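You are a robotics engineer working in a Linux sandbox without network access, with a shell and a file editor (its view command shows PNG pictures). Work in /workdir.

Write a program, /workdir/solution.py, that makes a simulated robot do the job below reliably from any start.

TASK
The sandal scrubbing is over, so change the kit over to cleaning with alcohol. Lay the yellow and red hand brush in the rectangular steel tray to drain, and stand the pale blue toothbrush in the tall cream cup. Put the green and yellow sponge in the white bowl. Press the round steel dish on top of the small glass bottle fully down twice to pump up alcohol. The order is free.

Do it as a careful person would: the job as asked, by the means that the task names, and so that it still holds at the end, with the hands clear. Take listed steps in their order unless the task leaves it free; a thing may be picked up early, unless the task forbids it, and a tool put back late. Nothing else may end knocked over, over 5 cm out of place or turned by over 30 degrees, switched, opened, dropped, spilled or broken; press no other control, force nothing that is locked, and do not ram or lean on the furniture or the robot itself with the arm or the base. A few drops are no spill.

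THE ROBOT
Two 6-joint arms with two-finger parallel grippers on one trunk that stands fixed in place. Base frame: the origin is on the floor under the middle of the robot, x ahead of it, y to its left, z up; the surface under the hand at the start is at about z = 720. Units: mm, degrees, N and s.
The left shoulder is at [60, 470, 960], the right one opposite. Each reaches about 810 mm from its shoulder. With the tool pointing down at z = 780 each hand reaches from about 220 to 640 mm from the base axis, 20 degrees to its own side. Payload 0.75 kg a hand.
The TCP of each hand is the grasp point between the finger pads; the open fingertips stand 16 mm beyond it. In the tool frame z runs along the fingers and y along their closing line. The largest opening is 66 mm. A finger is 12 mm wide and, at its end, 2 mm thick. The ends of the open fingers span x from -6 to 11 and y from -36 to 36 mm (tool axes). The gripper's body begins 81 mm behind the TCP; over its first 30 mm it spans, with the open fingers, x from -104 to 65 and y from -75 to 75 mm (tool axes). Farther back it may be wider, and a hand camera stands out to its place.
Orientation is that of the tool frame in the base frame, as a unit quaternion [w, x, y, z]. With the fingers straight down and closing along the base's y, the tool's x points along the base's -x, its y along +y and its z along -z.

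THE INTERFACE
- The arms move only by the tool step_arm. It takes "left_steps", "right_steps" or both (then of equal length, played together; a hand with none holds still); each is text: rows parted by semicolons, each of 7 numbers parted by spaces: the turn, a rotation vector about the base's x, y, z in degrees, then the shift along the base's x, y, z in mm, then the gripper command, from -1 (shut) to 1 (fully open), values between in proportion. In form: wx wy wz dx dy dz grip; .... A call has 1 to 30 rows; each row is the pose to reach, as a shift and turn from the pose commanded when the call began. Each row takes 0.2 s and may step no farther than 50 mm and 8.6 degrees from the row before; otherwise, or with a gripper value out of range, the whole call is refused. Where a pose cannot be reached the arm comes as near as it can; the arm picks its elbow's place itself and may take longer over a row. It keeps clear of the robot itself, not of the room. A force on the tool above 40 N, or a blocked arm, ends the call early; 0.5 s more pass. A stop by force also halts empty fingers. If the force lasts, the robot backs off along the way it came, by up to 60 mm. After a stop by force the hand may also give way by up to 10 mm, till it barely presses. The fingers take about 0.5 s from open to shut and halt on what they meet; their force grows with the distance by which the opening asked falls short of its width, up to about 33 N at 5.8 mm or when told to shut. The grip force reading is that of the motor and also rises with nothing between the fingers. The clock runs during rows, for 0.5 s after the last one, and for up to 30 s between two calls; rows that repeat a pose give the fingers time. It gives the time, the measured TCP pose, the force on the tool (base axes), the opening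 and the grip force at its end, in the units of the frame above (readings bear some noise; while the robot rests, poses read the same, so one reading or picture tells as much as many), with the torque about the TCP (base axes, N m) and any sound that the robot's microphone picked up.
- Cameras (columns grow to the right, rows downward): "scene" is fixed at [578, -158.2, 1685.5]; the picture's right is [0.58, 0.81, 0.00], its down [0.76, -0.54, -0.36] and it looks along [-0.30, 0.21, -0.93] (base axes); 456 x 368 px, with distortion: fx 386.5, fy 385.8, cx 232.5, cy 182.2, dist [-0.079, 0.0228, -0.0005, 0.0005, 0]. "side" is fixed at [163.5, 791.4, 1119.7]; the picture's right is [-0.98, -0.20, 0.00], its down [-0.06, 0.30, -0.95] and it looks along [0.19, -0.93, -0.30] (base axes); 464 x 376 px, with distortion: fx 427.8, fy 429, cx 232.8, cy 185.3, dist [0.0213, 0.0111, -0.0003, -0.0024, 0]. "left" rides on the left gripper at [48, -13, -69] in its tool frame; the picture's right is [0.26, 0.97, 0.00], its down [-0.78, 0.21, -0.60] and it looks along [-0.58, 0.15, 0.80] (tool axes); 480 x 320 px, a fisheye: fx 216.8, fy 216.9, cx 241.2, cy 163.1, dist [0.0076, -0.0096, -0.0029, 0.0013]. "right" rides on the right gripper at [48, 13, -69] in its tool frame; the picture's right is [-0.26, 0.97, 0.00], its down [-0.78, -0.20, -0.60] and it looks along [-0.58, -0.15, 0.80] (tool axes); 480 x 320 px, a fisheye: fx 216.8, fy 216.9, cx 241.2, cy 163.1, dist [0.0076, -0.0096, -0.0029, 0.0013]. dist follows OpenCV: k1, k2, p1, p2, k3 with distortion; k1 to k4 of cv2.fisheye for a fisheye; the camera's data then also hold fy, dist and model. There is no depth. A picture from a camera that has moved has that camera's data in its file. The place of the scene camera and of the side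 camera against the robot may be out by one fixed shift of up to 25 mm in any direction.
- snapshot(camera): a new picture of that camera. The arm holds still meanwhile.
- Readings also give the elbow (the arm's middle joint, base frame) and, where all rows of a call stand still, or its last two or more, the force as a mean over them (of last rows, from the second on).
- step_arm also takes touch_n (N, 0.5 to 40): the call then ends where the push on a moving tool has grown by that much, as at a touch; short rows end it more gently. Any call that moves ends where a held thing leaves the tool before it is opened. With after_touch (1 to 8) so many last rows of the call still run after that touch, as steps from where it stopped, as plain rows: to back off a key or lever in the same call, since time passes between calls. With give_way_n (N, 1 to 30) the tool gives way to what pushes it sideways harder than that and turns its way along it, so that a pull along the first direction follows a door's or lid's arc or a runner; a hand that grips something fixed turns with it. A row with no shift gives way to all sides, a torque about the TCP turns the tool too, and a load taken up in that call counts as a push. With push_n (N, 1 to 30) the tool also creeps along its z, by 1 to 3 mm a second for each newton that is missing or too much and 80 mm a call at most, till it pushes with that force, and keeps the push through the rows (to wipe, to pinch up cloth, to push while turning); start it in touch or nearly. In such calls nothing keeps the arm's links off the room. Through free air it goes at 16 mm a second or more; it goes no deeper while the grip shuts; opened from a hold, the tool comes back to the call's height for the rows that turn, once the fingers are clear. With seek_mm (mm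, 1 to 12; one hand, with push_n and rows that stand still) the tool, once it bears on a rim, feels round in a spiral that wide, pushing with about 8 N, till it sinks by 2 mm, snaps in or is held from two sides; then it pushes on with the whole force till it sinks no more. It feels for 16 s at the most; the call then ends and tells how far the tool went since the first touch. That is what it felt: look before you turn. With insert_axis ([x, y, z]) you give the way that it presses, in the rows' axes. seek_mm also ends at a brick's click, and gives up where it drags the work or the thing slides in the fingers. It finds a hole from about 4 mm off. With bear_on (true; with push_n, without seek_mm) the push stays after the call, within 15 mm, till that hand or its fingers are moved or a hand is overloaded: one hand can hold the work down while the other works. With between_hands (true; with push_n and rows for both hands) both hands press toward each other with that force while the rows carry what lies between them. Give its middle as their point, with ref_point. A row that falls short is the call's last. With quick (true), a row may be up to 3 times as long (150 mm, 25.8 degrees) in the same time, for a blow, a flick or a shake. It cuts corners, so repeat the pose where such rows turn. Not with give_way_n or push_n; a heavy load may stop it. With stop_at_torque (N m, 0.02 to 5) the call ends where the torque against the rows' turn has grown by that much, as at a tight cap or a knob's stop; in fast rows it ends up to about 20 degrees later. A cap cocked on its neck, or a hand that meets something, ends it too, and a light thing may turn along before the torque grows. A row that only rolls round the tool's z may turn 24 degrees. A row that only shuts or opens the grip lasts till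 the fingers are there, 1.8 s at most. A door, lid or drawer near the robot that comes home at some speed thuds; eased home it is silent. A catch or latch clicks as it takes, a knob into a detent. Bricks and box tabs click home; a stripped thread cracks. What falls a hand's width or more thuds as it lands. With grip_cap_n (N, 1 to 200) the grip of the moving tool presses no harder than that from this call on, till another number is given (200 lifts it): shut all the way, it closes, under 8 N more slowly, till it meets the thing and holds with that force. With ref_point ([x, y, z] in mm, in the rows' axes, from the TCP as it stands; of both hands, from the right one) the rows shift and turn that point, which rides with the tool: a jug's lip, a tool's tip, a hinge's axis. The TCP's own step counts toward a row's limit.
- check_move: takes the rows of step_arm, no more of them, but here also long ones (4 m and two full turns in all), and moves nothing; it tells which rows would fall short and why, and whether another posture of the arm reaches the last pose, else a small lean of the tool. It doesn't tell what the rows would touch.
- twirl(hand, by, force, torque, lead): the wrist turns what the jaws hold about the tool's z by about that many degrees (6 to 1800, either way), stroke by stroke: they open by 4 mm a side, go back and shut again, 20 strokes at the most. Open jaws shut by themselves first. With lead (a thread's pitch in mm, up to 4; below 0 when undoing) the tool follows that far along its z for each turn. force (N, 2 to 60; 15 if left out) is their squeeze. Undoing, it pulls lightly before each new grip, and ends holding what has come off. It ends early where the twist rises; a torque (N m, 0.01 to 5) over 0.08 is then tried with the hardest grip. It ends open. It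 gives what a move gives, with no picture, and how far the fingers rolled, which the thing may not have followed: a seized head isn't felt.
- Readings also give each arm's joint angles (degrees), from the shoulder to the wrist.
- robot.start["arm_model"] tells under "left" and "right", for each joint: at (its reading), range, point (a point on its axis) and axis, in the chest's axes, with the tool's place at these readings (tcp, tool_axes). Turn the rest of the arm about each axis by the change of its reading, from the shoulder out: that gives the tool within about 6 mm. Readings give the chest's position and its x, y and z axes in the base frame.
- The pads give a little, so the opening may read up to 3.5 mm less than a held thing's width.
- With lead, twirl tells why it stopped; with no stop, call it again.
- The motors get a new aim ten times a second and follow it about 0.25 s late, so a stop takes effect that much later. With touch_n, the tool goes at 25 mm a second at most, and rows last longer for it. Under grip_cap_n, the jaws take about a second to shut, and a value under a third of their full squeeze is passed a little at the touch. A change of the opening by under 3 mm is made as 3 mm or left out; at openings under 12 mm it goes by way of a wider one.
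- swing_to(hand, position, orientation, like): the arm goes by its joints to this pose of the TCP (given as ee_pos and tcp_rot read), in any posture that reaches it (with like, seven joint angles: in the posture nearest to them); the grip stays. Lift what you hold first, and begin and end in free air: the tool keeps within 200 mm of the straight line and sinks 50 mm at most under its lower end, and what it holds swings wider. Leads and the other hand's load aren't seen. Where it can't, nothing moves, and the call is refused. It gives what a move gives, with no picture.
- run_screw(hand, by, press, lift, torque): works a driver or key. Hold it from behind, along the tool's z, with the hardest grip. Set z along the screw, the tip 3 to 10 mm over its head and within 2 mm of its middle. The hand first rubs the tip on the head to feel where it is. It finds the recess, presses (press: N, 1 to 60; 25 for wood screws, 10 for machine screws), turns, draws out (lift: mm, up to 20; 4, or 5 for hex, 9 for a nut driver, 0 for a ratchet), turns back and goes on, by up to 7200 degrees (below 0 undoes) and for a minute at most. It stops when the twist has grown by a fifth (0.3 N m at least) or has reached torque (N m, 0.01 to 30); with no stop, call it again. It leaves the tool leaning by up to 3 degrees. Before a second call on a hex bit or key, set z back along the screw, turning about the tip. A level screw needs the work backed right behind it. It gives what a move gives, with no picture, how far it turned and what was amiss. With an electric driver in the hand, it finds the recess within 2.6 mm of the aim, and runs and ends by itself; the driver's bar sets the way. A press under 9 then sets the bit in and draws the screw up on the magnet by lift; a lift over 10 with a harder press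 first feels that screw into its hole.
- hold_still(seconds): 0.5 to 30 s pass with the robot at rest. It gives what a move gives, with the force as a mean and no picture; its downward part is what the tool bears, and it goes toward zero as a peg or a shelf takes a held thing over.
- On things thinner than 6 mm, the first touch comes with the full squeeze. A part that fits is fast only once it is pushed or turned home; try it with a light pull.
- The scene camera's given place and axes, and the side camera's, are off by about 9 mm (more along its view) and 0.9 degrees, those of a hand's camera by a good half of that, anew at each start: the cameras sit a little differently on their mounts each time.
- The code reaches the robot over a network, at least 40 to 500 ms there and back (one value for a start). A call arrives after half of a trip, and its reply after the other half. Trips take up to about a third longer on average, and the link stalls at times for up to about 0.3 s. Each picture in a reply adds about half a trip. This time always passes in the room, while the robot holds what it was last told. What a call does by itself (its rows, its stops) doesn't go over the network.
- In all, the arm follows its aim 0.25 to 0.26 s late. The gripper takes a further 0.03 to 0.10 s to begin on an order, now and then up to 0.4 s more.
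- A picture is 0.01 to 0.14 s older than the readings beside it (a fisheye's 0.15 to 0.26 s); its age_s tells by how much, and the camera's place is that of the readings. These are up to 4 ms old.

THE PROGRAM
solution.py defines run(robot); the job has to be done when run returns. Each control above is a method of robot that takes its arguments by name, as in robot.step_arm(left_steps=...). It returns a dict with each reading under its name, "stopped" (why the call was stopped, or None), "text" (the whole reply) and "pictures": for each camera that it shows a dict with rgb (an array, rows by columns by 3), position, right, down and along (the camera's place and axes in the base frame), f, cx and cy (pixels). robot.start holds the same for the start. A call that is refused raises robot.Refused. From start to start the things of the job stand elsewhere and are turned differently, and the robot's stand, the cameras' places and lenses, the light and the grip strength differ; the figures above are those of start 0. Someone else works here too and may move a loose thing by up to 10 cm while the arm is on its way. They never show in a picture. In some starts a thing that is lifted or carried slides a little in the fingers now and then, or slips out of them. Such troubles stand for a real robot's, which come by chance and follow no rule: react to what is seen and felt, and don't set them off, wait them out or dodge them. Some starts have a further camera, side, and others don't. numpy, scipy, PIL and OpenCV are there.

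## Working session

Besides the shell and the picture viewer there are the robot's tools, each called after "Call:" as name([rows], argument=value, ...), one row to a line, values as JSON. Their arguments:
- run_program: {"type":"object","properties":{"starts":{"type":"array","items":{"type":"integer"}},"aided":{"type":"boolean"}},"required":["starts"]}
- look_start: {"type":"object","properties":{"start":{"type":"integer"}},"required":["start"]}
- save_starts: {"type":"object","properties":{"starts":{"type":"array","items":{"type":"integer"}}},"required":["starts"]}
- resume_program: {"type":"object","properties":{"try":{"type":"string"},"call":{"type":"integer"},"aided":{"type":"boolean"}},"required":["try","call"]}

Start 0 reads:
time: 0.0
left_ee_pos: [373.8, 187.7, 1001.1]
left_tcp_rot: [-0.004, 0.0, 1.0, 0.005]
left_ft_force: [-0.6, 0.6, -1.6]
left_moment: [-0.01, -0.07, -0.01]
left_width: 65.9
left_grasp_force: 0.0
left_joint angles: [42.0, 13.3, 0.0, 83.8, -0.1, 83.6, 41.9]
left_elbow: [154.1, 385.0, 1238.0]
right_ee_pos: [325.6, -139.2, 1031.4]
right_tcp_rot: [-0.003, 0.0, 1.0, -0.005]
right_ft_force: [0.5, 0.0, 0.3]
right_moment: [0.02, 0.03, -0.02]
right_width: 65.9
right_grasp_force: 0.2
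right_joint angles: [51.3, 13.2, 0.0, 78.1, 0.0, 89.3, 51.2]
right_elbow: [139.0, -371.1, 1238.2]
chest position: [0.0, -0.0, 960.0]
chest axes: [[1.0, 0.0, 0.0], [0.0, 1.0, 0.0], [0.0, 0.0, 1.0]]
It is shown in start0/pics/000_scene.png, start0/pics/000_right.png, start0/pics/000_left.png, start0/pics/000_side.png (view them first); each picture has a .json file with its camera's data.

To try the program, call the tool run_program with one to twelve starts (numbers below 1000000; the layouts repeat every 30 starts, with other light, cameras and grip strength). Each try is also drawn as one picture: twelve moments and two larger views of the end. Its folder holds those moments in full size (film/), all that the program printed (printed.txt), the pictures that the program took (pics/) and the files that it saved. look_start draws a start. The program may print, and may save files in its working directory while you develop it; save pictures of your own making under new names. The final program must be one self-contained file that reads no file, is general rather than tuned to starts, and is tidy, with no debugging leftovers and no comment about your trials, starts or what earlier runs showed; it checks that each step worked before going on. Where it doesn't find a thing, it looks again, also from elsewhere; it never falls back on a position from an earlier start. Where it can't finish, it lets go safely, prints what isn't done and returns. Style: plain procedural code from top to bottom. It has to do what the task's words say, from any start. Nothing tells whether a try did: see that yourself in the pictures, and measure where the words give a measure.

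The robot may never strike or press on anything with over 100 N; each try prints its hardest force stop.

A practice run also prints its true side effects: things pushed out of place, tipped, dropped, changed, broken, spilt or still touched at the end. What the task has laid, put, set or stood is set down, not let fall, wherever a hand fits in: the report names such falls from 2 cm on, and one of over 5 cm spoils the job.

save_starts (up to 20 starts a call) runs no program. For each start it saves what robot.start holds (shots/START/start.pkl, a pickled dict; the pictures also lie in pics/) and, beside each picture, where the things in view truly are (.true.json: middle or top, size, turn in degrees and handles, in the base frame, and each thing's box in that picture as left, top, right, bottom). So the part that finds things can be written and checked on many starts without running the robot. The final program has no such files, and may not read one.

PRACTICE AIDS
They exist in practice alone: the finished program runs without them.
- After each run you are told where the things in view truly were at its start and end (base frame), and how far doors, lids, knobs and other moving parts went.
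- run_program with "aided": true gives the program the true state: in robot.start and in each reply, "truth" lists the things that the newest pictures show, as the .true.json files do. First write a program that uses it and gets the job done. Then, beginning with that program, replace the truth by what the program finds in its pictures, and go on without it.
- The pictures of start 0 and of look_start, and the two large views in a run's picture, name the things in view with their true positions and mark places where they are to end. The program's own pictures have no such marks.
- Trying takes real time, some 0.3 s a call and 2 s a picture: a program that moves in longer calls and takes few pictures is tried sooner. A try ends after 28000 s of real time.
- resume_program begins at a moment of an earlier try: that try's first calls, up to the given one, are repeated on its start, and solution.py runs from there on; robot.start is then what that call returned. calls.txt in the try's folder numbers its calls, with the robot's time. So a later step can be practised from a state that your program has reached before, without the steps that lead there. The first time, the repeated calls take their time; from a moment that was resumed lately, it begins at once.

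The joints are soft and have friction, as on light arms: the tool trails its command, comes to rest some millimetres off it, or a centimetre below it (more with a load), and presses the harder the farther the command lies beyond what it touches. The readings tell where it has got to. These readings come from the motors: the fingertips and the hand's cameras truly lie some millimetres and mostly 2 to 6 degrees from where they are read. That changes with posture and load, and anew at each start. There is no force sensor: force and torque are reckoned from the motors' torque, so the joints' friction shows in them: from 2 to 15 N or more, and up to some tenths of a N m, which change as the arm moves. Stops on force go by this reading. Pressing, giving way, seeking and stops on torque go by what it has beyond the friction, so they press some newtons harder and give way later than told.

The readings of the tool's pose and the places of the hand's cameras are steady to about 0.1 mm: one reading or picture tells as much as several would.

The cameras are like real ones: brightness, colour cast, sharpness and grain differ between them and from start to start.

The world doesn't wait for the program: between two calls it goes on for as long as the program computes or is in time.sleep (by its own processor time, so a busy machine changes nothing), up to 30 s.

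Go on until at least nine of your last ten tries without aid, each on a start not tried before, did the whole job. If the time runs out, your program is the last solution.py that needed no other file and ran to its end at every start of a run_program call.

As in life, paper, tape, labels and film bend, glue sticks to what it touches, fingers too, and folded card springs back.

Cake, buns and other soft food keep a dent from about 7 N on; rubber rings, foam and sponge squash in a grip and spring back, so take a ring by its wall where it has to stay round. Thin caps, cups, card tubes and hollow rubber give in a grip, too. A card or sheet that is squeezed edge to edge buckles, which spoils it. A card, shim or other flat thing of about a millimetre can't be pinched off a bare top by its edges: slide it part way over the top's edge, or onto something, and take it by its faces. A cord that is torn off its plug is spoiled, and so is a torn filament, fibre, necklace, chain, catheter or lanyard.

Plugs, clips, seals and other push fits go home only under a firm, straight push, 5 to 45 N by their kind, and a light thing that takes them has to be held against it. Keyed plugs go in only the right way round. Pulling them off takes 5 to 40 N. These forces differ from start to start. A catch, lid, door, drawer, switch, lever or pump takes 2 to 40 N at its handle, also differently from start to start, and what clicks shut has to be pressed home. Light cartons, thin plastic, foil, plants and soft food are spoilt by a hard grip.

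```bash
cd /workdir; ls -laR . | head -60; cat start0/pics/*.json; nproc; free -g; python3 -c "import cv2, scipy, numpy; print(cv2.__version__, scipy.__version__, numpy.__version__)"; pip list 2>/dev/null
```

```text
.:
total 16
drwxr-xr-x  4 agent agent 4096 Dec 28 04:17 .
drwxr-xr-x 22 root  root  4096 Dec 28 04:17 ..
drwxr-xr-x  2 agent agent 4096 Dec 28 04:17 pics
drwxr-xr-x  3 agent agent 4096 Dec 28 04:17 start0

./pics:
total 8
drwxr-xr-x 2 agent agent 4096 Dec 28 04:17 .
drwxr-xr-x 4 agent agent 4096 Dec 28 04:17 ..

./start0:
total 12
drwxr-xr-x 3 agent agent 4096 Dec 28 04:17 .
drwxr-xr-x 4 agent agent 4096 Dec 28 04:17 ..
drwxr-xr-x 2 agent agent 4096 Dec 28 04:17 pics

./start0/pics:
total 1004
drwxr-xr-x 2 agent agent   4096 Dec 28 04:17 .
drwxr-xr-x 3 agent agent   4096 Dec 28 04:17 ..
-rw-r--r-- 1 agent agent    271 Jan  1  1970 000_left.json
-rw-r--r-- 1 agent agent 197428 Jan  1  1970 000_left.png
-rw-r--r-- 1 agent agent    273 Jan  1  1970 000_right.json
-rw-r--r-- 1 agent agent 236254 Jan  1  1970 000_right.png
-rw-r--r-- 1 agent agent    273 Jan  1  1970 000_scene.json
-rw-r--r-- 1 agent agent 276878 Jan  1  1970 000_scene.png
-rw-r--r-- 1 agent agent    276 Jan  1  1970 000_side.json
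-rw-r--r-- 1 agent agent 283254 Jan  1  1970 000_side.png
{"position": [327.0, 173.8, 1070.0], "right": [-0.2562, 0.9666, 0.0127], "down": [0.781, 0.1992, 0.592], "along": [0.5697, 0.1615, -0.8058], "f": 216.8, "cx": 241.2, "cy": 163.1, "fy": 216.9, "dist": [0.0076, -0.0096, -0.0029, 0.0013], "model": "fisheye", "age_s": 0.207}{"position": [278.4, -126.1, 1101.7], "right": [0.2546, 0.967, -0.0099], "down": [0.78, -0.1993, 0.5932], "along": [0.5716, -0.1587, -0.8051], "f": 216.8, "cx": 241.2, "cy": 163.1, "fy": 216.9, "dist": [0.0076, -0.0096, -0.0029, 0.0013], "model": "fisheye", "age_s": 0.227}{"position": [578.0, -158.2, 1685.5], "right": [0.5815, 0.8135, 0.0], "down": [0.7576, -0.5415, -0.3645], "along": [-0.2965, 0.212, -0.9312], "f": 386.5, "cx": 232.5, "cy": 182.2, "fy": 385.8, "dist": [-0.079, 0.0228, -0.0005, 0.0005, 0], "model": "radial", "age_s": 0.047}{"position": [163.5, 791.4, 1119.7], "right": [-0.9793, -0.2025, 0.0], "down": [-0.0617, 0.2985, -0.9524], "along": [0.1928, -0.9327, -0.3048], "f": 427.8, "cx": 232.8, "cy": 185.3, "fy": 429.0, "dist": [0.0213, 0.0111, -0.0003, -0.0024, 0], "model": "radial", "age_s": 0.049}2
               total        used        free      shared  buff/cache   available
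Mem:               3           0           3           0           0           3
Swap:              0           0           0
4.12.0 1.16.1 2.3.5
```

View /workdir/start0/pics/000_scene.png

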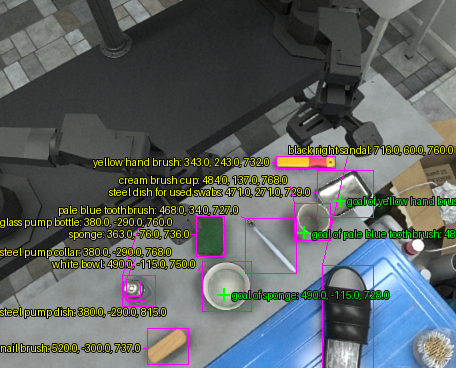

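View /workdir/start0/pics/000_right.png

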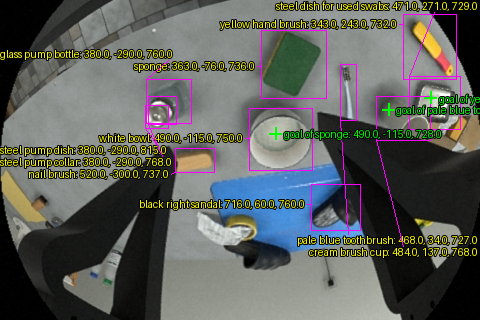

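View /workdir/start0/pics/000_left.png

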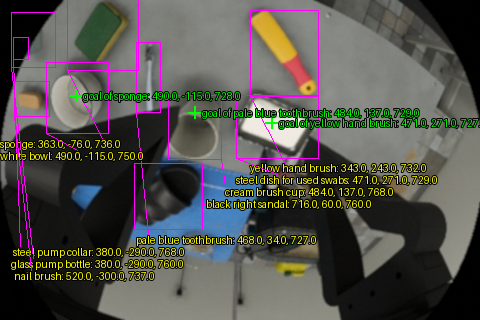

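View /workdir/start0/pics/000_side.png

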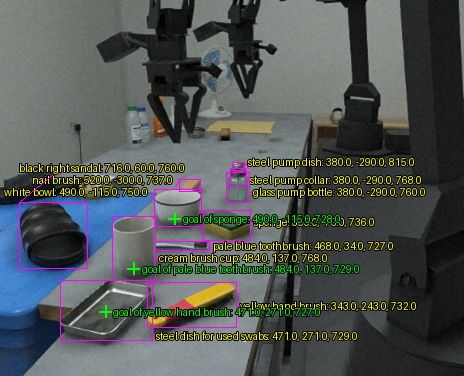

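Call:
save_starts(starts=[0,1,2,3,4,5,6,7,8,9,10,11,12,13,14,15,16,17,18,19])

```text
shots/0: start.pkl, pics/000_scene.true.json, pics/000_right.true.json, pics/000_left.true.json, pics/000_side.true.json
shots/1: start.pkl, pics/000_scene.true.json, pics/000_right.true.json, pics/000_left.true.json, pics/000_side.true.json
shots/2: start.pkl, pics/000_scene.true.json, pics/000_right.true.json, pics/000_left.true.json, pics/000_side.true.json
shots/3: start.pkl, pics/000_scene.true.json, pics/000_right.true.json, pics/000_left.true.json, pics/000_side.true.json
shots/4: start.pkl, pics/000_scene.true.json, pics/000_right.true.json, pics/000_left.true.json, pics/000_side.true.json
shots/5: start.pkl, pics/000_scene.true.json, pics/000_right.true.json, pics/000_left.true.json, pics/000_side.true.json
shots/6: start.pkl, pics/000_scene.true.json, pics/000_right.true.json, pics/000_left.true.json, pics/000_side.true.json
shots/7: start.pkl, pics/000_scene.true.json, pics/000_right.true.json, pics/000_left.true.json, pics/000_side.true.json
shots/8: start.pkl, pics/000_scene.true.json, pics/000_right.true.json, pics/000_left.true.json, pics/000_side.true.json
shots/9: start.pkl, pics/000_scene.true.json, pics/000_right.true.json, pics/000_left.true.json, pics/000_side.true.json
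shots/10: start.pkl, pics/000_scene.true.json, pics/000_right.true.json, pics/000_left.true.json, pics/000_side.true.json
shots/11: start.pkl, pics/000_scene.true.json, pics/000_right.true.json, pics/000_left.true.json, pics/000_side.true.json
shots/12: start.pkl, pics/000_scene.true.json, pics/000_right.true.json, pics/000_left.true.json, pics/000_side.true.json
shots/13: start.pkl, pics/000_scene.true.json, pics/000_right.true.json, pics/000_left.true.json, pics/000_side.true.json
shots/14: start.pkl, pics/000_scene.true.json, pics/000_right.true.json, pics/000_left.true.json, pics/000_side.true.json
shots/15: start.pkl, pics/000_scene.true.json, pics/000_right.true.json, pics/000_left.true.json, pics/000_side.true.json
shots/16: start.pkl, pics/000_scene.true.json, pics/000_right.true.json, pics/000_left.true.json, pics/000_side.true.json
shots/17: start.pkl, pics/000_scene.true.json, pics/000_right.true.json, pics/000_left.true.json, pics/000_side.true.json
shots/18: start.pkl, pics/000_scene.true.json, pics/000_right.true.json, pics/000_left.true.json, pics/000_side.true.json
shots/19: start.pkl, pics/000_scene.true.json, pics/000_right.true.json, pics/000_left.true.json, pics/000_side.true.json
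```

```bash
cd /workdir; mkdir -p dev view; cat > dev/mont.py <<'E'
import cv2, numpy as np, sys, os
def mont(files, out, cols=3, scale=1.0, labels=None):
    ims=[cv2.imread(f) if isinstance(f,str) else f for f in files]
    ims=[cv2.resize(i,None,fx=scale,fy=scale,interpolation=cv2.INTER_CUBIC) for i in ims]
    h=max(i.shape[0] for i in ims); w=max(i.shape[1] for i in ims)
    rows=(len(ims)+cols-1)//cols
    M=np.zeros((rows*h,cols*w,3),np.uint8)
    for k,i in enumerate(ims):
        r,c=divmod(k,cols); M[r*h:r*h+i.shape[0],c*w:c*w+i.shape[1]]=i
        if labels: cv2.putText(M,str(labels[k]),(c*w+3,r*h+14),0,0.5,(0,255,255),1)
    cv2.imwrite(out,M)
E
python3 - <<'E'
import sys; sys.path.insert(0,'dev')
from mont import *
import json,pickle
mont([f'shots/{i}/pics/000_scene.png' for i in range(12)],'view/a.png',4,1.0,range(12))
mont([f'shots/{i}/pics/000_scene.png' for i in range(12,20)],'view/b.png',4,1.0,range(12,20))
for i in range(20):
    d=pickle.load(open(f'shots/{i}/start.pkl','rb'))
    T={}
    for c in ['scene','left','right','side']:
        f=f'shots/{i}/pics/000_{c}.true.json'
        if os.path.exists(f):
            for t in json.load(open(f))['things']: T[t['name']]=t
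    print(i,'side' in d, d['scene']['position'], d['scene']['rgb'].shape, d['scene']['f'], d['left_ee_pos'],d['right_ee_pos'],d['chest position'])
    print('   ',' | '.join(f"{n.split()[-1] if 'swab' not in n else 'tray'} {[int(x) for x in t['centre']]} {int(t.get('yaw',0))}" for n,t in T.items() if 'collar' not in n and 'pump dish' not in n))
E
```

```text
Traceback (most recent call last):
  File "<stdin>", line 13, in <module>
KeyError: 'scene'
```

View /workdir/view/a.png

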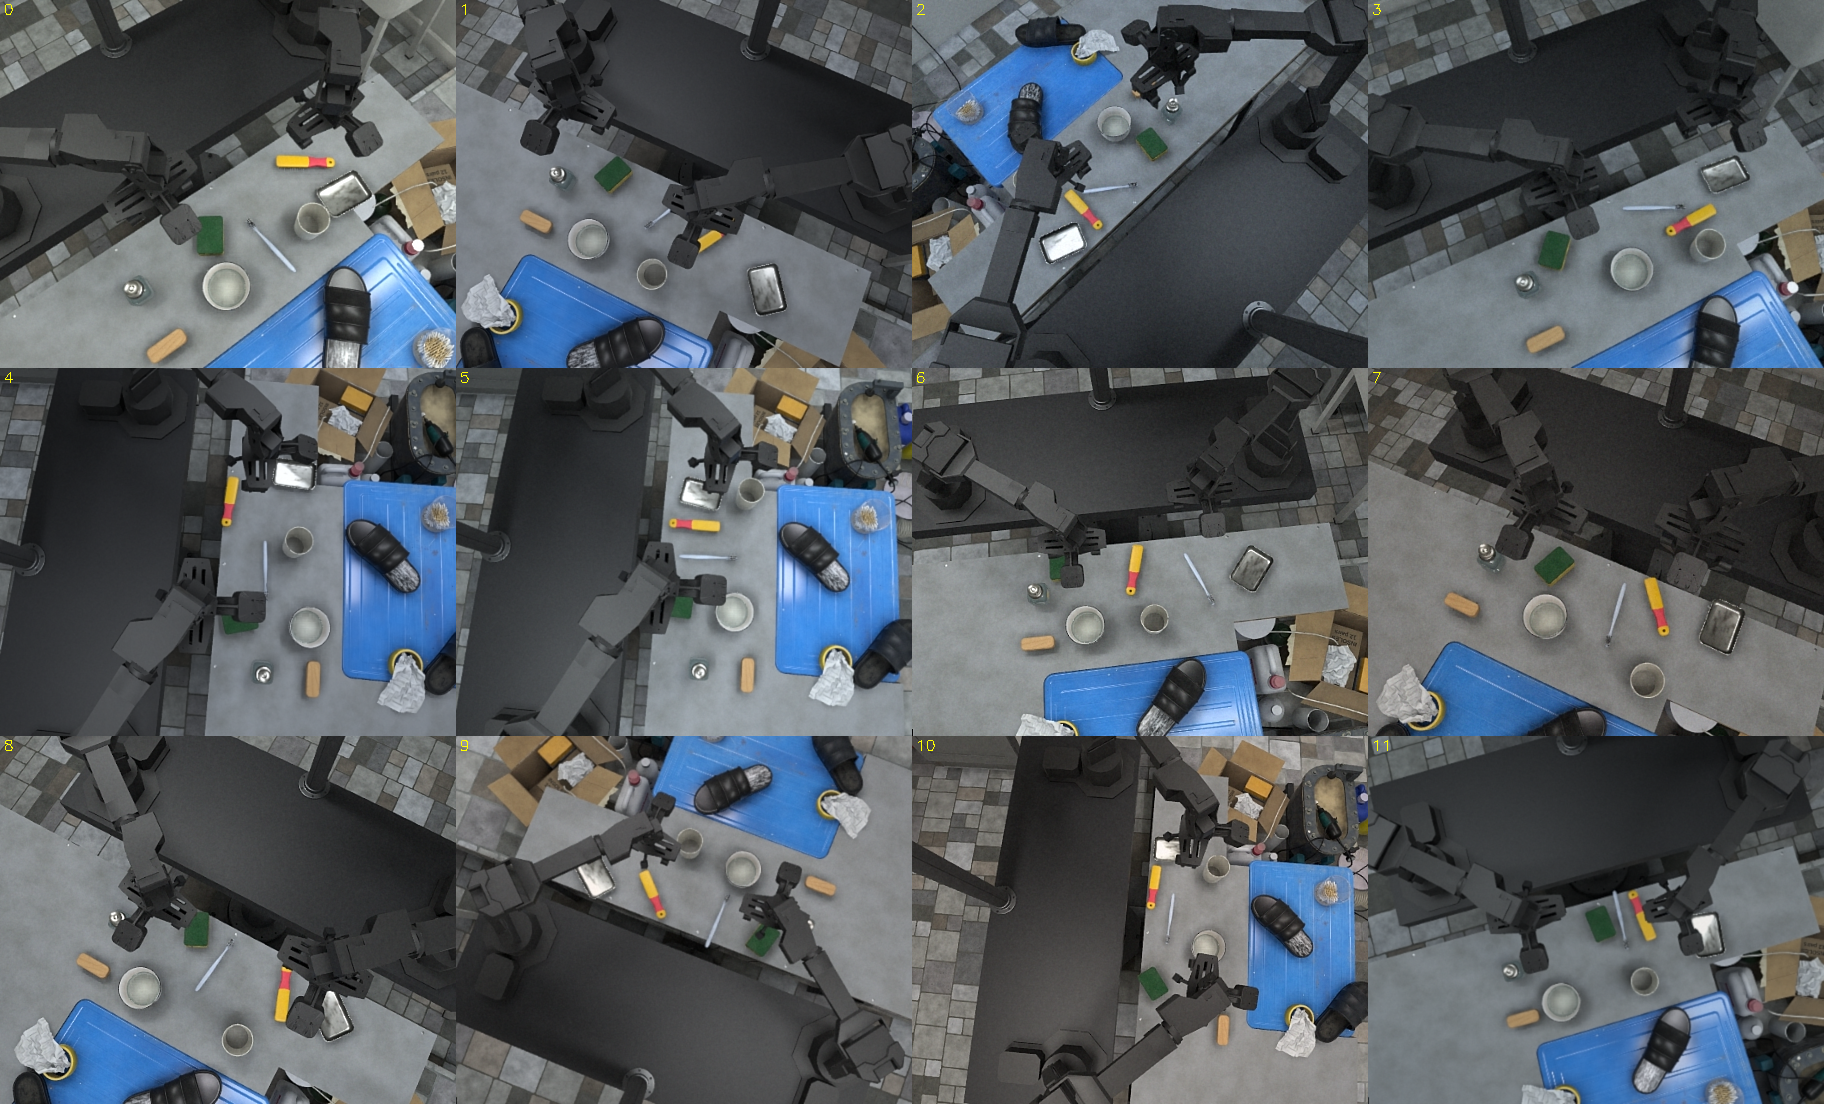

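```bash
cd /workdir; python3 - <<'E'
import json,pickle,os
for i in range(20):
    d=pickle.load(open(f'shots/{i}/start.pkl','rb'))
    if i<2: print(d.keys())
    P=d['pictures'] if 'pictures' in d else d
    T={}
    for c in ['scene','left','right','side']:
        f=f'shots/{i}/pics/000_{c}.true.json'
        if os.path.exists(f):
            for t in json.load(open(f))['things']: T[t['name']]=t
    print(i,'side' in P, P['scene']['position'], P['scene']['rgb'].shape, P['scene']['f'], d['left_ee_pos'],d['right_ee_pos'],d['chest position'], P['left']['f'], P['left']['rgb'].shape)
    print('   ',' | '.join(f"{n.split()[-2][:4]+n.split()[-1][:3] if ' ' in n else n} {[int(x) for x in t['centre']]} {int(t.get('yaw',0))}" for n,t in T.items() if 'collar' not in n and 'pump dish' not in n and 'sandal' not in n))
E
```

```text
dict_keys(['stopped', 'text', 'time', 'left_ee_pos', 'left_tcp_rot', 'left_ft_force', 'left_moment', 'left_width', 'left_grasp_force', 'left_joint angles', 'left_elbow', 'right_ee_pos', 'right_tcp_rot', 'right_ft_force', 'right_moment', 'right_width', 'right_grasp_force', 'right_joint angles', 'right_elbow', 'chest position', 'chest axes', 'pictures', 'arm_model'])
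0 True [ 578.  -158.2 1685.5] (368, 456, 3) 386.5 [373.8, 187.7, 1001.1] [325.6, -139.2, 1031.4] [0.0, -0.0, 960.0] 216.8 (320, 480, 3)
    handbru [343, 243, 732] -127 | usedswa [471, 271, 729] -97 | bluetoo [468, 34, 727] -173 | bruscup [484, 137, 768] 28 | sponge [363, -76, 736] 0 | whitbow [490, -115, 750] 178 | pumpbot [380, -290, 760] -90 | nailbru [520, -300, 737] -90
dict_keys(['stopped', 'text', 'time', 'left_ee_pos', 'left_tcp_rot', 'left_ft_force', 'left_moment', 'left_width', 'left_grasp_force', 'left_joint angles', 'left_elbow', 'right_ee_pos', 'right_tcp_rot', 'right_ft_force', 'right_moment', 'right_width', 'right_grasp_force', 'right_joint angles', 'right_elbow', 'chest position', 'chest axes', 'pictures', 'arm_model'])
1 True [ 497.8   74.9 1738.8] (368, 456, 3) 358.6 [347.0, 67.8, 999.9] [293.1, -199.0, 1106.9] [0.2, -0.1, 960.0] 216.8 (320, 480, 3)
    handbru [331, 124, 732] -32 | usedswa [410, 310, 729] -144 | bluetoo [323, -26, 727] -27 | bruscup [505, 16, 768] 51 | sponge [302, -220, 736] 0 | whitbow [498, -184, 750] 93 | pumpbot [380, -340, 760] -90
2 True [  64.5  147.1 1675.7] (368, 456, 3) 314.1 [332.7, 122.6, 1000.7] [311.8, -168.1, 1066.2] [-0.0, 0.1, 960.0] 216.8 (320, 480, 3)
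    handbru [340, 130, 732] 0 | usedswa [310, 242, 729] 71 | bluetoo [339, 26, 727] -127 | bruscup [506, 192, 768] 55 | sponge [351, -170, 736] 0 | whitbow [478, -127, 750] 84 | pumpbot [380, -290, 760] -90 | nailbru [520, -300, 737] -90
3 True [ 595.7 -115.2 1723.7] (368, 456, 3) 373.6 [351.1, 227.6, 1077.8] [347.5, -68.5, 1025.3] [-0.2, 0.0, 959.9] 216.8 (320, 480, 3)
    handbru [455, 229, 732] 93 | usedswa [376, 393, 729] 86 | bluetoo [376, 157, 727] 66 | bruscup [540, 217, 768] 95 | sponge [373, -144, 736] 0 | whitbow [508, 16, 750] -34 | pumpbot [430, -240, 760] -90 | nailbru [570, -250, 737] -90
4 True [ 324.4 -126.1 1724. ] (368, 456, 3) 350.7 [360.0, 213.2, 1001.4] [275.8, -90.8, 1070.0] [0.0, 0.1, 960.2] 216.8 (320, 480, 3)
    handbru [305, 235, 732] 86 | usedswa [494, 341, 729] -4 | bluetoo [424, 39, 727] -86 | bruscup [502, 115, 768] 59 | sponge [361, -107, 736] 0 | whitbow [548, -112, 750] -171 | pumpbot [430, -240, 760] -90
5 True [ 304.  -143.7 1704.4] (368, 456, 3) 322.3 [375.4, 184.5, 1001.1] [273.3, -97.1, 1073.4] [-0.2, -0.0, 960.1] 216.8 (320, 480, 3)
    handbru [340, 130, 732] 0 | usedswa [355, 234, 729] -11 | bluetoo [388, 34, 727] 2 | bruscup [497, 226, 768] -170 | sponge [319, -106, 736] 0 | whitbow [470, -126, 750] -108 | pumpbot [380, -290, 760] -90
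6 True [ 682.8   20.7 2052.8] (368, 456, 3) 460.4 [295.8, 196.2, 1108.0] [342.3, -89.6, 1000.3] [-0.2, 0.2, 959.9] 216.8 (320, 480, 3)
    handbru [332, 44, 732] 165 | usedswa [366, 394, 729] -40 | bluetoo [376, 234, 727] 21 | bruscup [494, 85, 768] -93 | sponge [292, -172, 736] 0 | whitbow [487, -108, 750] 4 | pumpbot [380, -240, 760] -90 | nailbru [520, -250, 737] -90
7 True [ 609.   147.7 1690.1] (368, 456, 3) 377.9 [305.8, 179.0, 1083.3] [344.1, -83.8, 1042.5] [0.0, -0.2, 960.0] 216.8 (320, 480, 3)
    handbru [314, 162, 732] -144 | usedswa [295, 334, 729] -2 | bluetoo [373, 72, 727] 7 | bruscup [504, 201, 768] -122 | sponge [323, -130, 736] 0 | whitbow [461, -82, 750] 94 | pumpbot [380, -290, 760] -90 | nailbru [520, -300, 737] -90
8 True [ 431.9   90.6 1754.1] (368, 456, 3) 374.9 [306.3, 178.7, 1081.0] [325.0, -139.8, 1000.9] [-0.0, -0.1, 960.0] 216.8 (320, 480, 3)
    handbru [335, 189, 732] 20 | usedswa [328, 327, 729] 51 | bluetoo [357, -11, 727] 172 | bruscup [499, 133, 768] 131 | sponge [296, -102, 736] 0 | whitbow [507, -150, 750] -93 | pumpbot [380, -290, 760] -90 | nailbru [520, -300, 737] -90
9 True [ 169.8   -9.9 2113.4] (368, 456, 3) 460.4 [377.8, 179.8, 1000.6] [322.1, -147.3, 1040.9] [-0.1, 0.1, 959.9] 216.8 (320, 480, 3)
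    handbru [309, 168, 732] 44 | usedswa [300, 358, 729] -130 | bluetoo [307, -44, 727] -2 | bruscup [487, 117, 768] 107 | sponge [303, -192, 736] 0 | whitbow [475, -59, 750] -106 | pumpbot [380, -290, 760] -90 | nailbru [520, -300, 737] -90
10 True [ 247.8 -168.9 1720.2] (368, 456, 3) 297.5 [328.2, 133.9, 1040.1] [367.2, -200.5, 1002.0] [-0.1, 0.1, 960.0] 216.8 (320, 480, 3)
    handbru [261, 106, 732] 86 | usedswa [316, 250, 729] -179 | bluetoo [326, 5, 727] -94 | bruscup [463, 174, 768] -136 | sponge [283, -219, 736] 0 | whitbow [452, -87, 750] -95 | pumpbot [380, -340, 760] -90 | nailbru [520, -350, 737] -90
11 True [ 417.   -93.1 2086.6] (368, 456, 3) 460.4 [339.2, 101.3, 1000.4] [295.7, -196.0, 1119.5] [0.1, 0.1, 959.9] 216.8 (320, 480, 3)
    handbru [322, 62, 732] 7 | usedswa [429, 233, 729] 173 | bluetoo [318, 0, 727] -3 | bruscup [506, 12, 768] -18 | sponge [315, -61, 736] 0 | whitbow [502, -228, 750] 8 | pumpbot [380, -340, 760] -90
12 True [ 305.9  -39.4 1733.2] (368, 456, 3) 348.7 [325.2, 140.1, 1001.1] [331.3, -123.7, 1001.2] [-0.0, -0.2, 959.9] 216.8 (320, 480, 3)
    handbru [390, 180, 732] 0 | usedswa [508, 304, 729] 175 | bluetoo [443, 64, 727] -106 | bruscup [540, 175, 768] 152 | sponge [335, -24, 736] 0 | whitbow [566, -126, 750] 171 | pumpbot [430, -240, 760] -90 | nailbru [570, -250, 737] -90
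13 True [ 655.2 -260.2 2015.4] (368, 456, 3) 460.4 [312.6, 167.0, 1044.8] [335.3, -113.9, 1000.4] [0.1, -0.2, 960.0] 216.8 (320, 480, 3)
    handbru [340, 130, 732] 0 | usedswa [335, 286, 729] -54 | bluetoo [425, 4, 727] -19 | bruscup [482, 256, 768] -99 | sponge [331, -142, 736] 0 | whitbow [501, -144, 750] -178 | pumpbot [380, -290, 760] -90 | nailbru [520, -300, 737] -90
14 True [ 532.6   42.2 1706.4] (368, 456, 3) 397.7 [269.6, 106.6, 1066.7] [325.2, -140.8, 1027.5] [-0.1, -0.0, 960.0] 216.8 (320, 480, 3)
    handbru [340, 130, 732] 0 | usedswa [357, 244, 729] 145 | bluetoo [329, 29, 727] -46 | bruscup [516, 156, 768] -123 | sponge [329, -178, 736] 0 | whitbow [504, -45, 750] -92 | pumpbot [380, -290, 760] -90 | nailbru [520, -300, 737] -90
15 True [ 570.5  127.7 1677.7] (368, 456, 3) 368.5 [333.0, 121.4, 1040.8] [351.5, -227.4, 1065.1] [0.0, 0.0, 959.8] 216.8 (320, 480, 3)
    handbru [402, 28, 732] -175 | usedswa [291, 210, 729] -59 | bluetoo [371, -35, 727] 0 | bruscup [469, 202, 768] 155 | sponge [330, -216, 736] 0 | whitbow [494, -191, 750] -149 | pumpbot [380, -340, 760] -90 | nailbru [520, -350, 737] -90
16 True [ 657.3  168.7 2059.4] (368, 456, 3) 460.4 [324.0, 143.4, 1040.1] [259.8, -129.0, 1105.1] [-0.2, 0.0, 959.9] 216.8 (320, 480, 3)
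    handbru [340, 80, 732] 0 | usedswa [299, 305, 729] 85 | bluetoo [417, 10, 727] 3 | bruscup [461, 233, 768] -129 | sponge [322, -92, 736] 0 | whitbow [495, -95, 750] 111 | pumpbot [380, -340, 760] -90
17 True [ 433.    71.1 1756.1] (368, 456, 3) 376.9 [297.3, 193.0, 1092.1] [337.6, -106.7, 1001.2] [-0.1, 0.0, 960.0] 216.8 (320, 480, 3)
    handbru [333, 223, 732] -27 | usedswa [367, 358, 729] -8 | bluetoo [338, 27, 727] 7 | bruscup [499, 124, 768] -113 | sponge [289, -69, 736] 0 | whitbow [463, -129, 750] 38 | pumpbot [380, -290, 760] -90 | nailbru [520, -300, 737] -90
18 True [ 287.7  -22.1 1751.3] (368, 456, 3) 383.4 [359.3, 214.2, 1058.3] [330.9, -126.9, 1058.2] [-0.2, -0.1, 959.8] 216.8 (320, 480, 3)
    handbru [405, 224, 732] -91 | usedswa [298, 316, 729] 55 | bluetoo [265, 75, 727] 106 | bruscup [437, 39, 768] -93 | sponge [284, -93, 736] 0 | whitbow [432, -112, 750] -164 | pumpbot [380, -290, 760] -90 | nailbru [520, -300, 737] -90
19 True [ 579.   124.6 1695.8] (368, 456, 3) 362.8 [355.9, 264.6, 1052.4] [288.5, -31.4, 1074.3] [0.0, 0.2, 960.0] 216.8 (320, 480, 3)
    handbru [291, 271, 732] 80 | usedswa [451, 328, 729] 177 | bluetoo [321, 122, 727] -10 | bruscup [490, 120, 768] -88 | sponge [320, -14, 736] 0 | whitbow [495, -14, 750] 69 | pumpbot [380, -240, 760] -90
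```

```bash
cd /workdir; python3 - <<'E'
import sys; sys.path.insert(0,'dev')
from mont import *
mont([f'shots/{i}/pics/000_{c}.png' for i in range(6) for c in ['right','left']],'view/a.png',4,1.0,[f'{i}{c}' for i in range(6) for c in 'RL'])
mont([f'shots/{i}/pics/000_side.png' for i in range(0,12)],'view/b.png',4,1.0,range(12))
E
```

```text
(no output)
```

View /workdir/view/a.png

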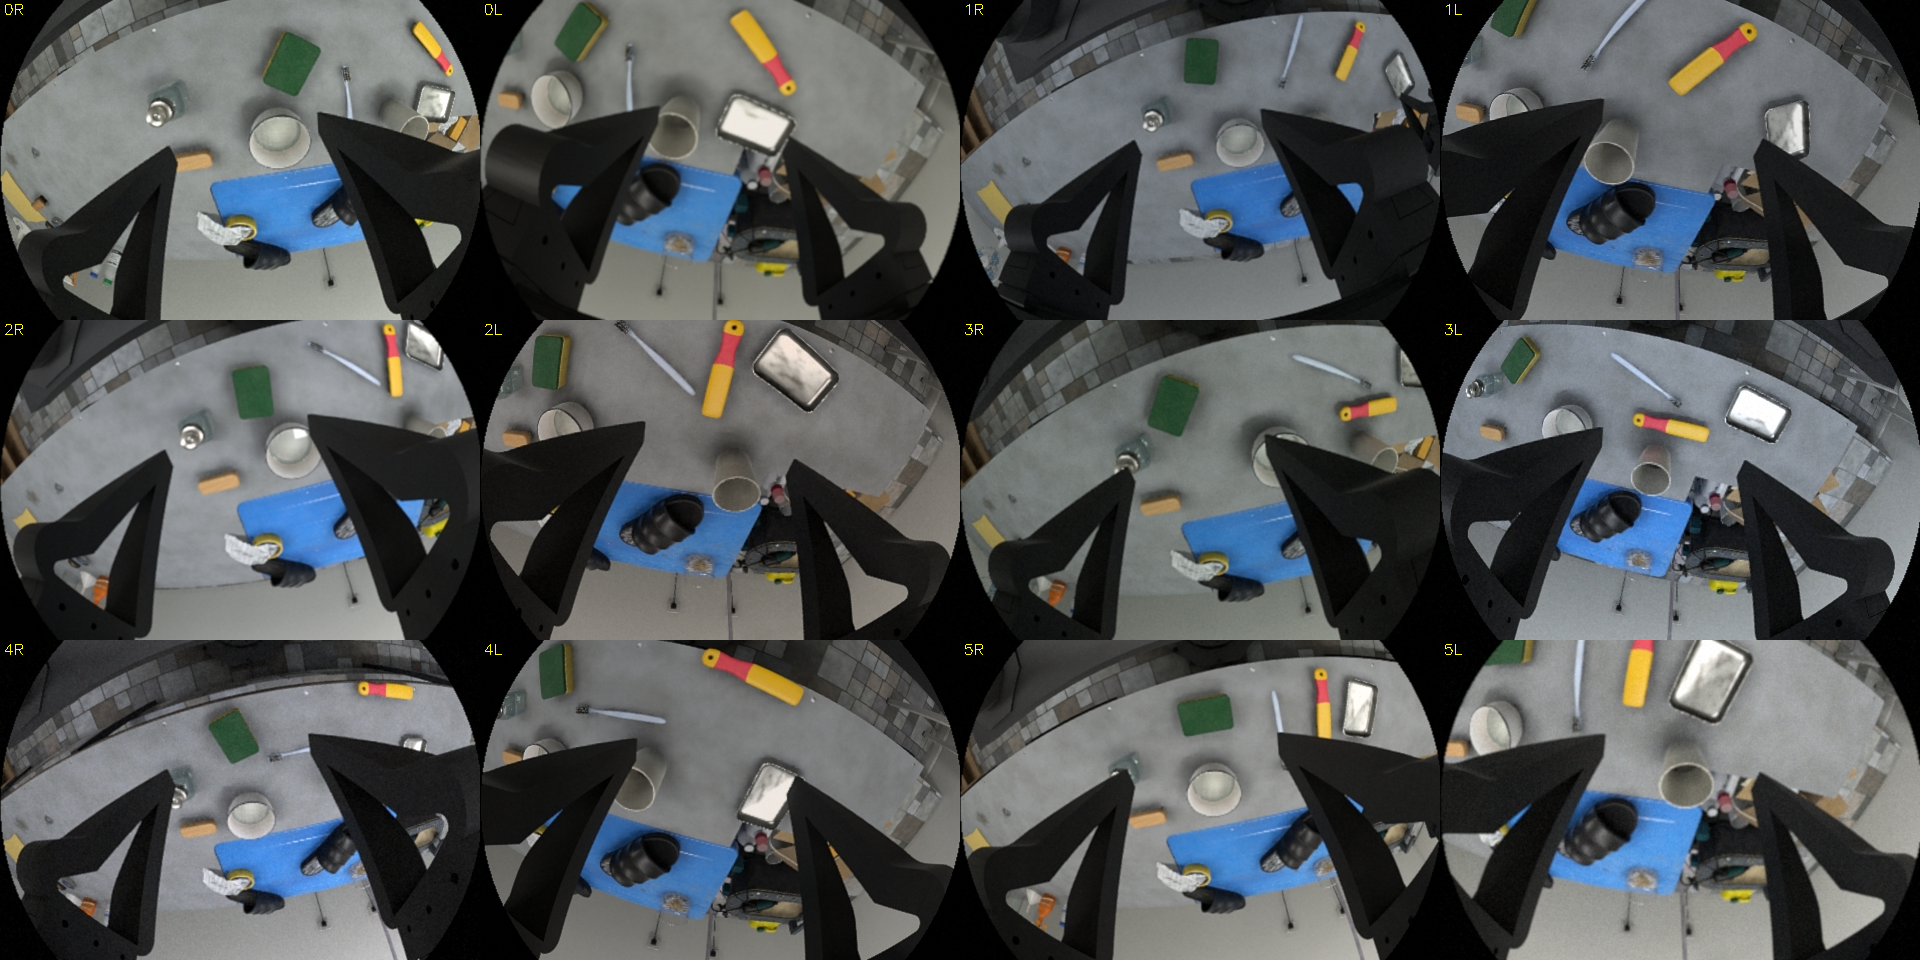

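View /workdir/view/b.png

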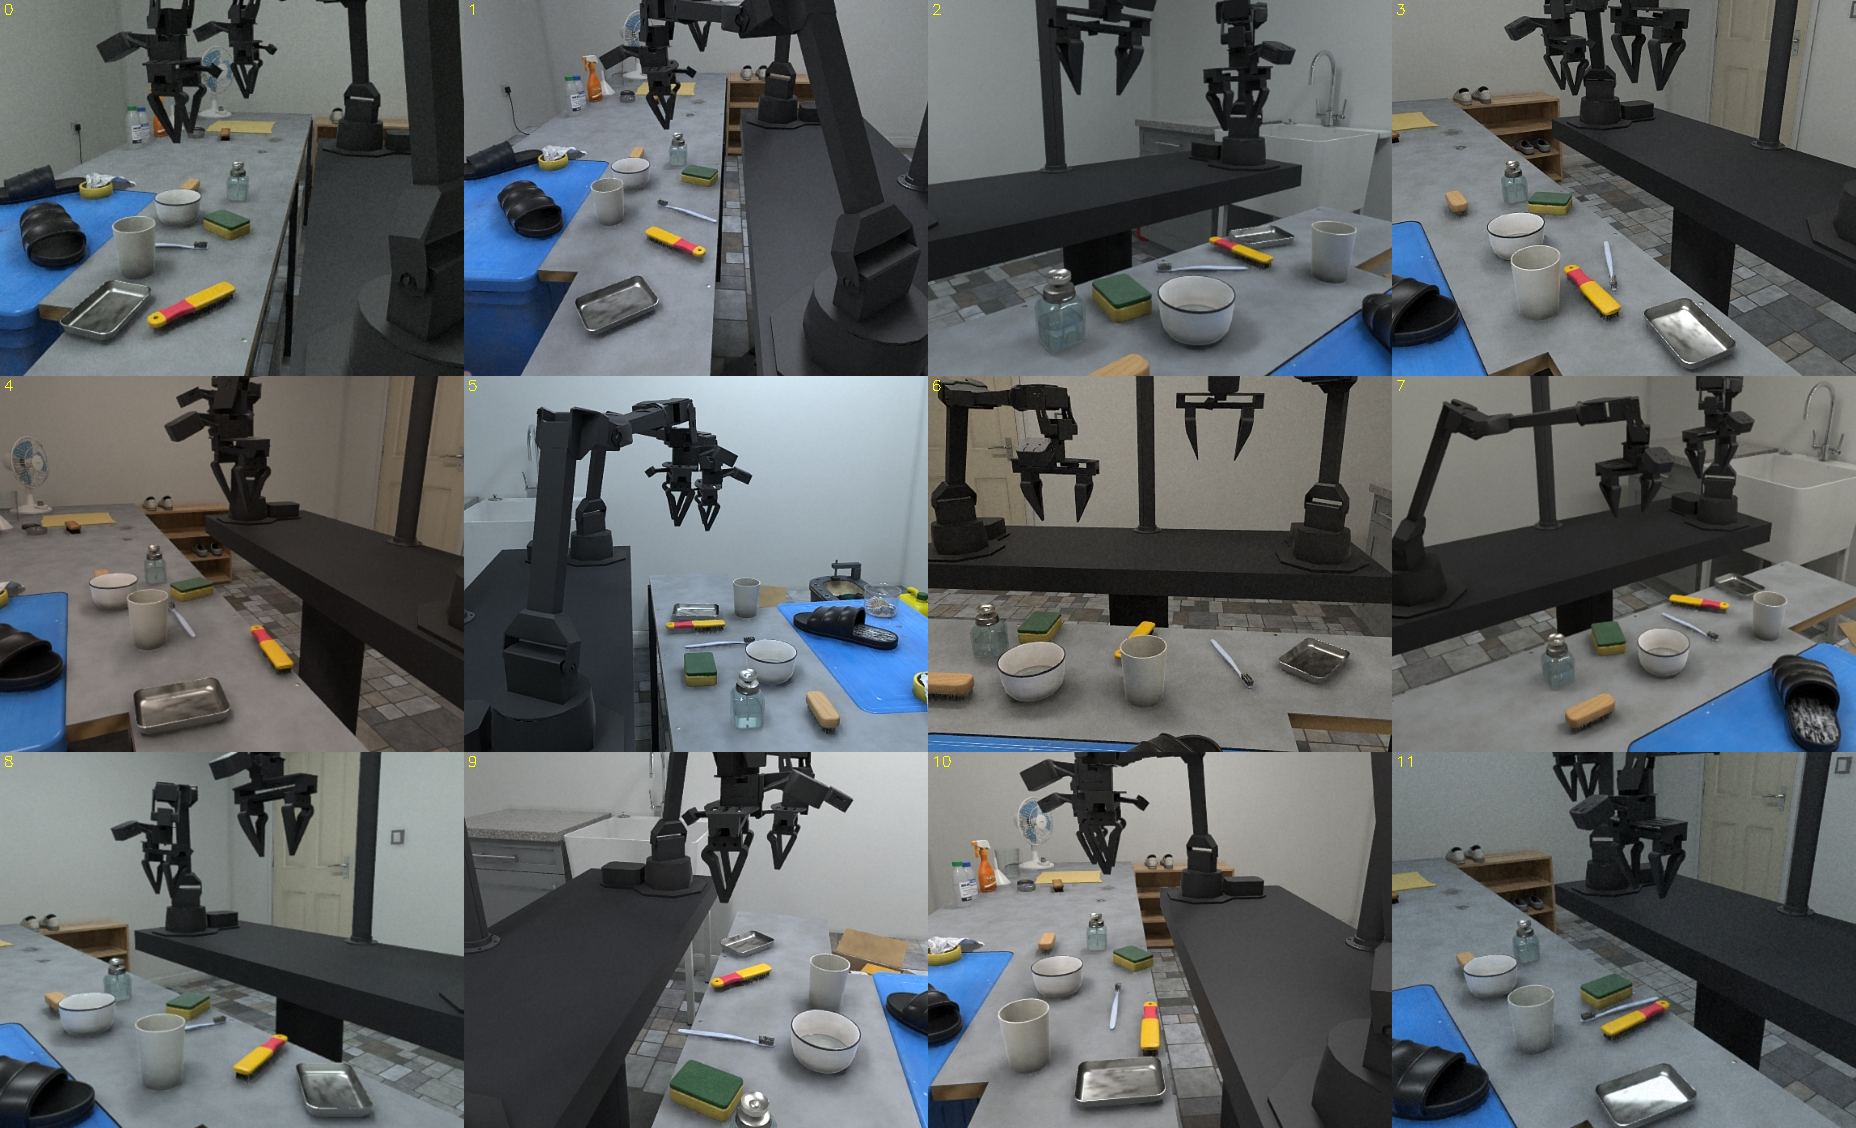

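```bash
cd /workdir; python3 - <<'E'
import json,pickle,os,collections
S=collections.defaultdict(set)
for i in range(20):
    for t in json.load(open(f'shots/{i}/pics/000_scene.true.json'))['things']:
        S[t['name']].add(str(t.get('size'))+str(t.get('foot_top_z'))+str(t.get('top_z'))+str(t.get('shut_open')))
        if t['name']=='sponge' and i<6: print(t)
for k,v in S.items(): print(k,v)
for i in range(4):
    d=pickle.load(open(f'shots/{i}/start.pkl','rb'))
    print(d['pictures']['left']['cx'],d['pictures']['left']['cy'],d['pictures']['left']['dist'], d['arm_model']['left']['point'])
E
cat > solution.py <<'E'
import numpy as np, pickle, time
from scipy.spatial.transform import Rotation as Rot
LOG=[]
def R_of(q): return Rot.from_quat([q[1],q[2],q[3],q[0]]).as_matrix()
def run(robot):
    st={'r':robot.start}
    def rec(tag,r):
        LOG.append((tag,r)); st['r']=r; return r
    def move(h,p,R,g=1,hold=0,step=40):
        r=st['r']; p0=np.array(r[h+'_ee_pos']); R0=R_of(r[h+'_tcp_rot'])
        d=np.array(p)-p0; w=np.degrees(Rot.from_matrix(R@R0.T).as_rotvec())
        n=int(max(1,np.ceil(np.linalg.norm(d)/step),np.ceil(np.linalg.norm(w)/8)))
        rows=[list(w*k/n)+list(d*k/n)+[g] for k in range(1,n+1)]
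        rows+=[rows[-1]]*hold
        t=time.time()
        r=robot.step_arm(**{h+'_steps':';'.join(' '.join('%.3f'%x for x in row) for row in rows)})
        rec(('move',h,p,R),r)
        e=np.array(r[h+'_ee_pos'])-p; ew=np.degrees(Rot.from_matrix(R_of(r[h+'_tcp_rot'])@R.T).as_rotvec())
        print(h,'t',r['time'],'d',d.round(1),'err',e.round(1),ew.round(2),'F',r[h+'_ft_force'],r['stopped'],list(r.get('pictures',{})),round(time.time()-t,2))
        return r
    def snap(c):
        t=time.time(); r=robot.snapshot(camera=c); LOG.append((('snap',c),r)); print('snap',c,list(r.keys()) if len(LOG)<6 else '',round(time.time()-t,2)); return r
    D=np.array([[-1,0,0],[0,1,0],[0,0,-1.]])
    def yaw(a,tilt=0): return Rot.from_euler('z',a,degrees=True).as_matrix()@Rot.from_euler('y',tilt,degrees=True).as_matrix()@D
    LOG.append((('start',),robot.start))
    r=move('right',np.array([300,-400,1000.]),yaw(0)); print(r['text'])
    r=snap('right'); print(r['text'])
    move('left',np.array([300,400,1000.]),yaw(0)); snap('scene')
    for h,s in (('left',1),('right',-1)):
        for p,a,t in [((400,200,950),0,0),((400,200,950),-45,0),((400,200,950),-90,0),((400,200,950),-135,0),((400,200,950),45,0),((400,200,950),90,0),((400,200,950),0,20),((400,200,950),0,-20),((350,50,950),0,0),((350,50,880),0,0),((300,300,880),0,0),((480,250,900),0,0)]:
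            P=np.array([p[0],s*p[1],p[2]],float)
            for k in range(2): move(h,P,yaw(s*a,t))
            snap(h)
        for dd in [(1,0,0),(1,0,0),(2,0,0),(-2,0,0),(-2,0,0),(-4,0,0),(0,2,0),(0,2,0),(0,-2,0),(0,-2,0),(0,-4,0),(0,0,2),(0,0,2),(0,0,-2),(0,0,-2),(0,0,-4)]:
            r=st['r']; move(h,np.array(r[h+'_ee_pos'])+dd,R_of(r[h+'_tcp_rot']))
        for g in (0.5,0,-0.5,-1,1):
            r=st['r']; r=move(h,np.array(r[h+'_ee_pos']),R_of(r[h+'_tcp_rot']),g); print(r[h+'_width'],r[h+'_grasp_force']); snap(h)
        move(h,np.array([300,s*400,1000.]),yaw(0))
    pickle.dump(LOG,open('log.pkl','wb'))
E
```

```text
{'name': 'sponge', 'centre': [363.0, -76.0, 736.0], 'corners': [[417.0, -76.0, 737.0], [342.0, -26.0, 749.0], [309.0, -76.0, 723.0], [384.0, -126.0, 723.0]], 'top_z': 752.0, 'box': [196, 216, 224, 256]}
{'name': 'sponge', 'centre': [302.0, -220.0, 736.0], 'corners': [[354.0, -207.0, 723.0], [270.0, -177.0, 737.0], [250.0, -233.0, 723.0], [334.0, -263.0, 723.0]], 'top_z': 752.0, 'box': [138, 156, 177, 193]}
{'name': 'sponge', 'centre': [351.0, -170.0, 736.0], 'corners': [[400.0, -147.0, 723.0], [311.0, -134.0, 723.0], [302.0, -193.0, 723.0], [391.0, -206.0, 737.0]], 'top_z': 752.0, 'box': [224, 128, 256, 161]}
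{'name': 'sponge', 'centre': [373.0, -144.0, 736.0], 'corners': [[427.0, -149.0, 723.0], [357.0, -93.0, 749.0], [319.0, -139.0, 723.0], [389.0, -195.0, 723.0]], 'top_z': 752.0, 'box': [170, 230, 203, 271]}
{'name': 'sponge', 'centre': [361.0, -107.0, 736.0], 'corners': [[412.0, -124.0, 723.0], [396.0, -66.0, 723.0], [310.0, -90.0, 737.0], [326.0, -148.0, 723.0]], 'top_z': 752.0, 'box': [221, 247, 259, 266]}
{'name': 'sponge', 'centre': [319.0, -106.0, 736.0], 'corners': [[351.0, -63.0, 749.0], [291.0, -60.0, 723.0], [287.0, -149.0, 723.0], [347.0, -152.0, 723.0]], 'top_z': 752.0, 'box': [214, 229, 237, 251]}
yellow hand brush {'[155.0, 32.0, 24.0][720.0, 744.0]NoneNone'}
steel dish for used swabs {'[130.0, 90.0, 18.0][720.0, 738.0]NoneNone'}
pale blue toothbrush {'[177.0, 12.0, 15.0][720.0, 735.0]NoneNone'}
cream brush cup {'[76.0, 74.0, 95.0][720.0, 815.0]NoneNone'}
sponge {'NoneNone752.0None'}
white bowl {'[110.0, 108.0, 59.0][720.0, 779.0]NoneNone'}
steel pump dish {'NoneNoneNone[0.0, 6.0]'}
steel pump collar {'[43.0, 43.0, 72.0][732.0, 804.0]NoneNone'}
glass pump bottle {'[54.0, 54.0, 80.0][720.0, 800.0]NoneNone'}
nail brush {'[95.0, 36.0, 34.0][720.0, 754.0]NoneNone'}
black right sandal {'[270.0, 108.0, 79.0][720.0, 799.0]NoneNone'}
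241.2 163.1 [ 0.0076 -0.0096 -0.0029  0.0013] [[60.0, 470.0, -48.1], [60.0, 470.0, 0.0], [60.0, 470.0, 0.0], [154.4, 385.0, 278.2], [301.8, 252.1, 253.3], [375.5, 185.7, 240.9], [374.6, 186.7, 136.1]]
241.2 163.1 [ 0.0076 -0.0096 -0.0029  0.0013] [[60.0, 470.0, -48.0], [60.0, 470.0, 0.0], [60.0, 470.0, 0.0], [174.4, 309.8, 234.1], [290.7, 147.1, 237.8], [348.8, 65.7, 239.6], [347.8, 66.9, 134.9]]
241.2 163.1 [ 0.0076 -0.0096 -0.0029  0.0013] [[60.0, 470.0, -48.1], [60.0, 470.0, 0.0], [60.0, 470.0, 0.0], [149.6, 355.9, 269.3], [272.5, 199.3, 250.0], [333.9, 121.0, 240.4], [333.2, 121.8, 135.7]]
241.2 163.1 [ 0.0076 -0.0096 -0.0029  0.0013] [[60.0, 470.0, -48.0], [60.0, 470.0, 0.0], [60.0, 470.0, 0.0], [123.3, 417.3, 294.6], [276.5, 289.8, 309.8], [353.2, 226.0, 317.5], [352.1, 226.8, 212.7]]
```

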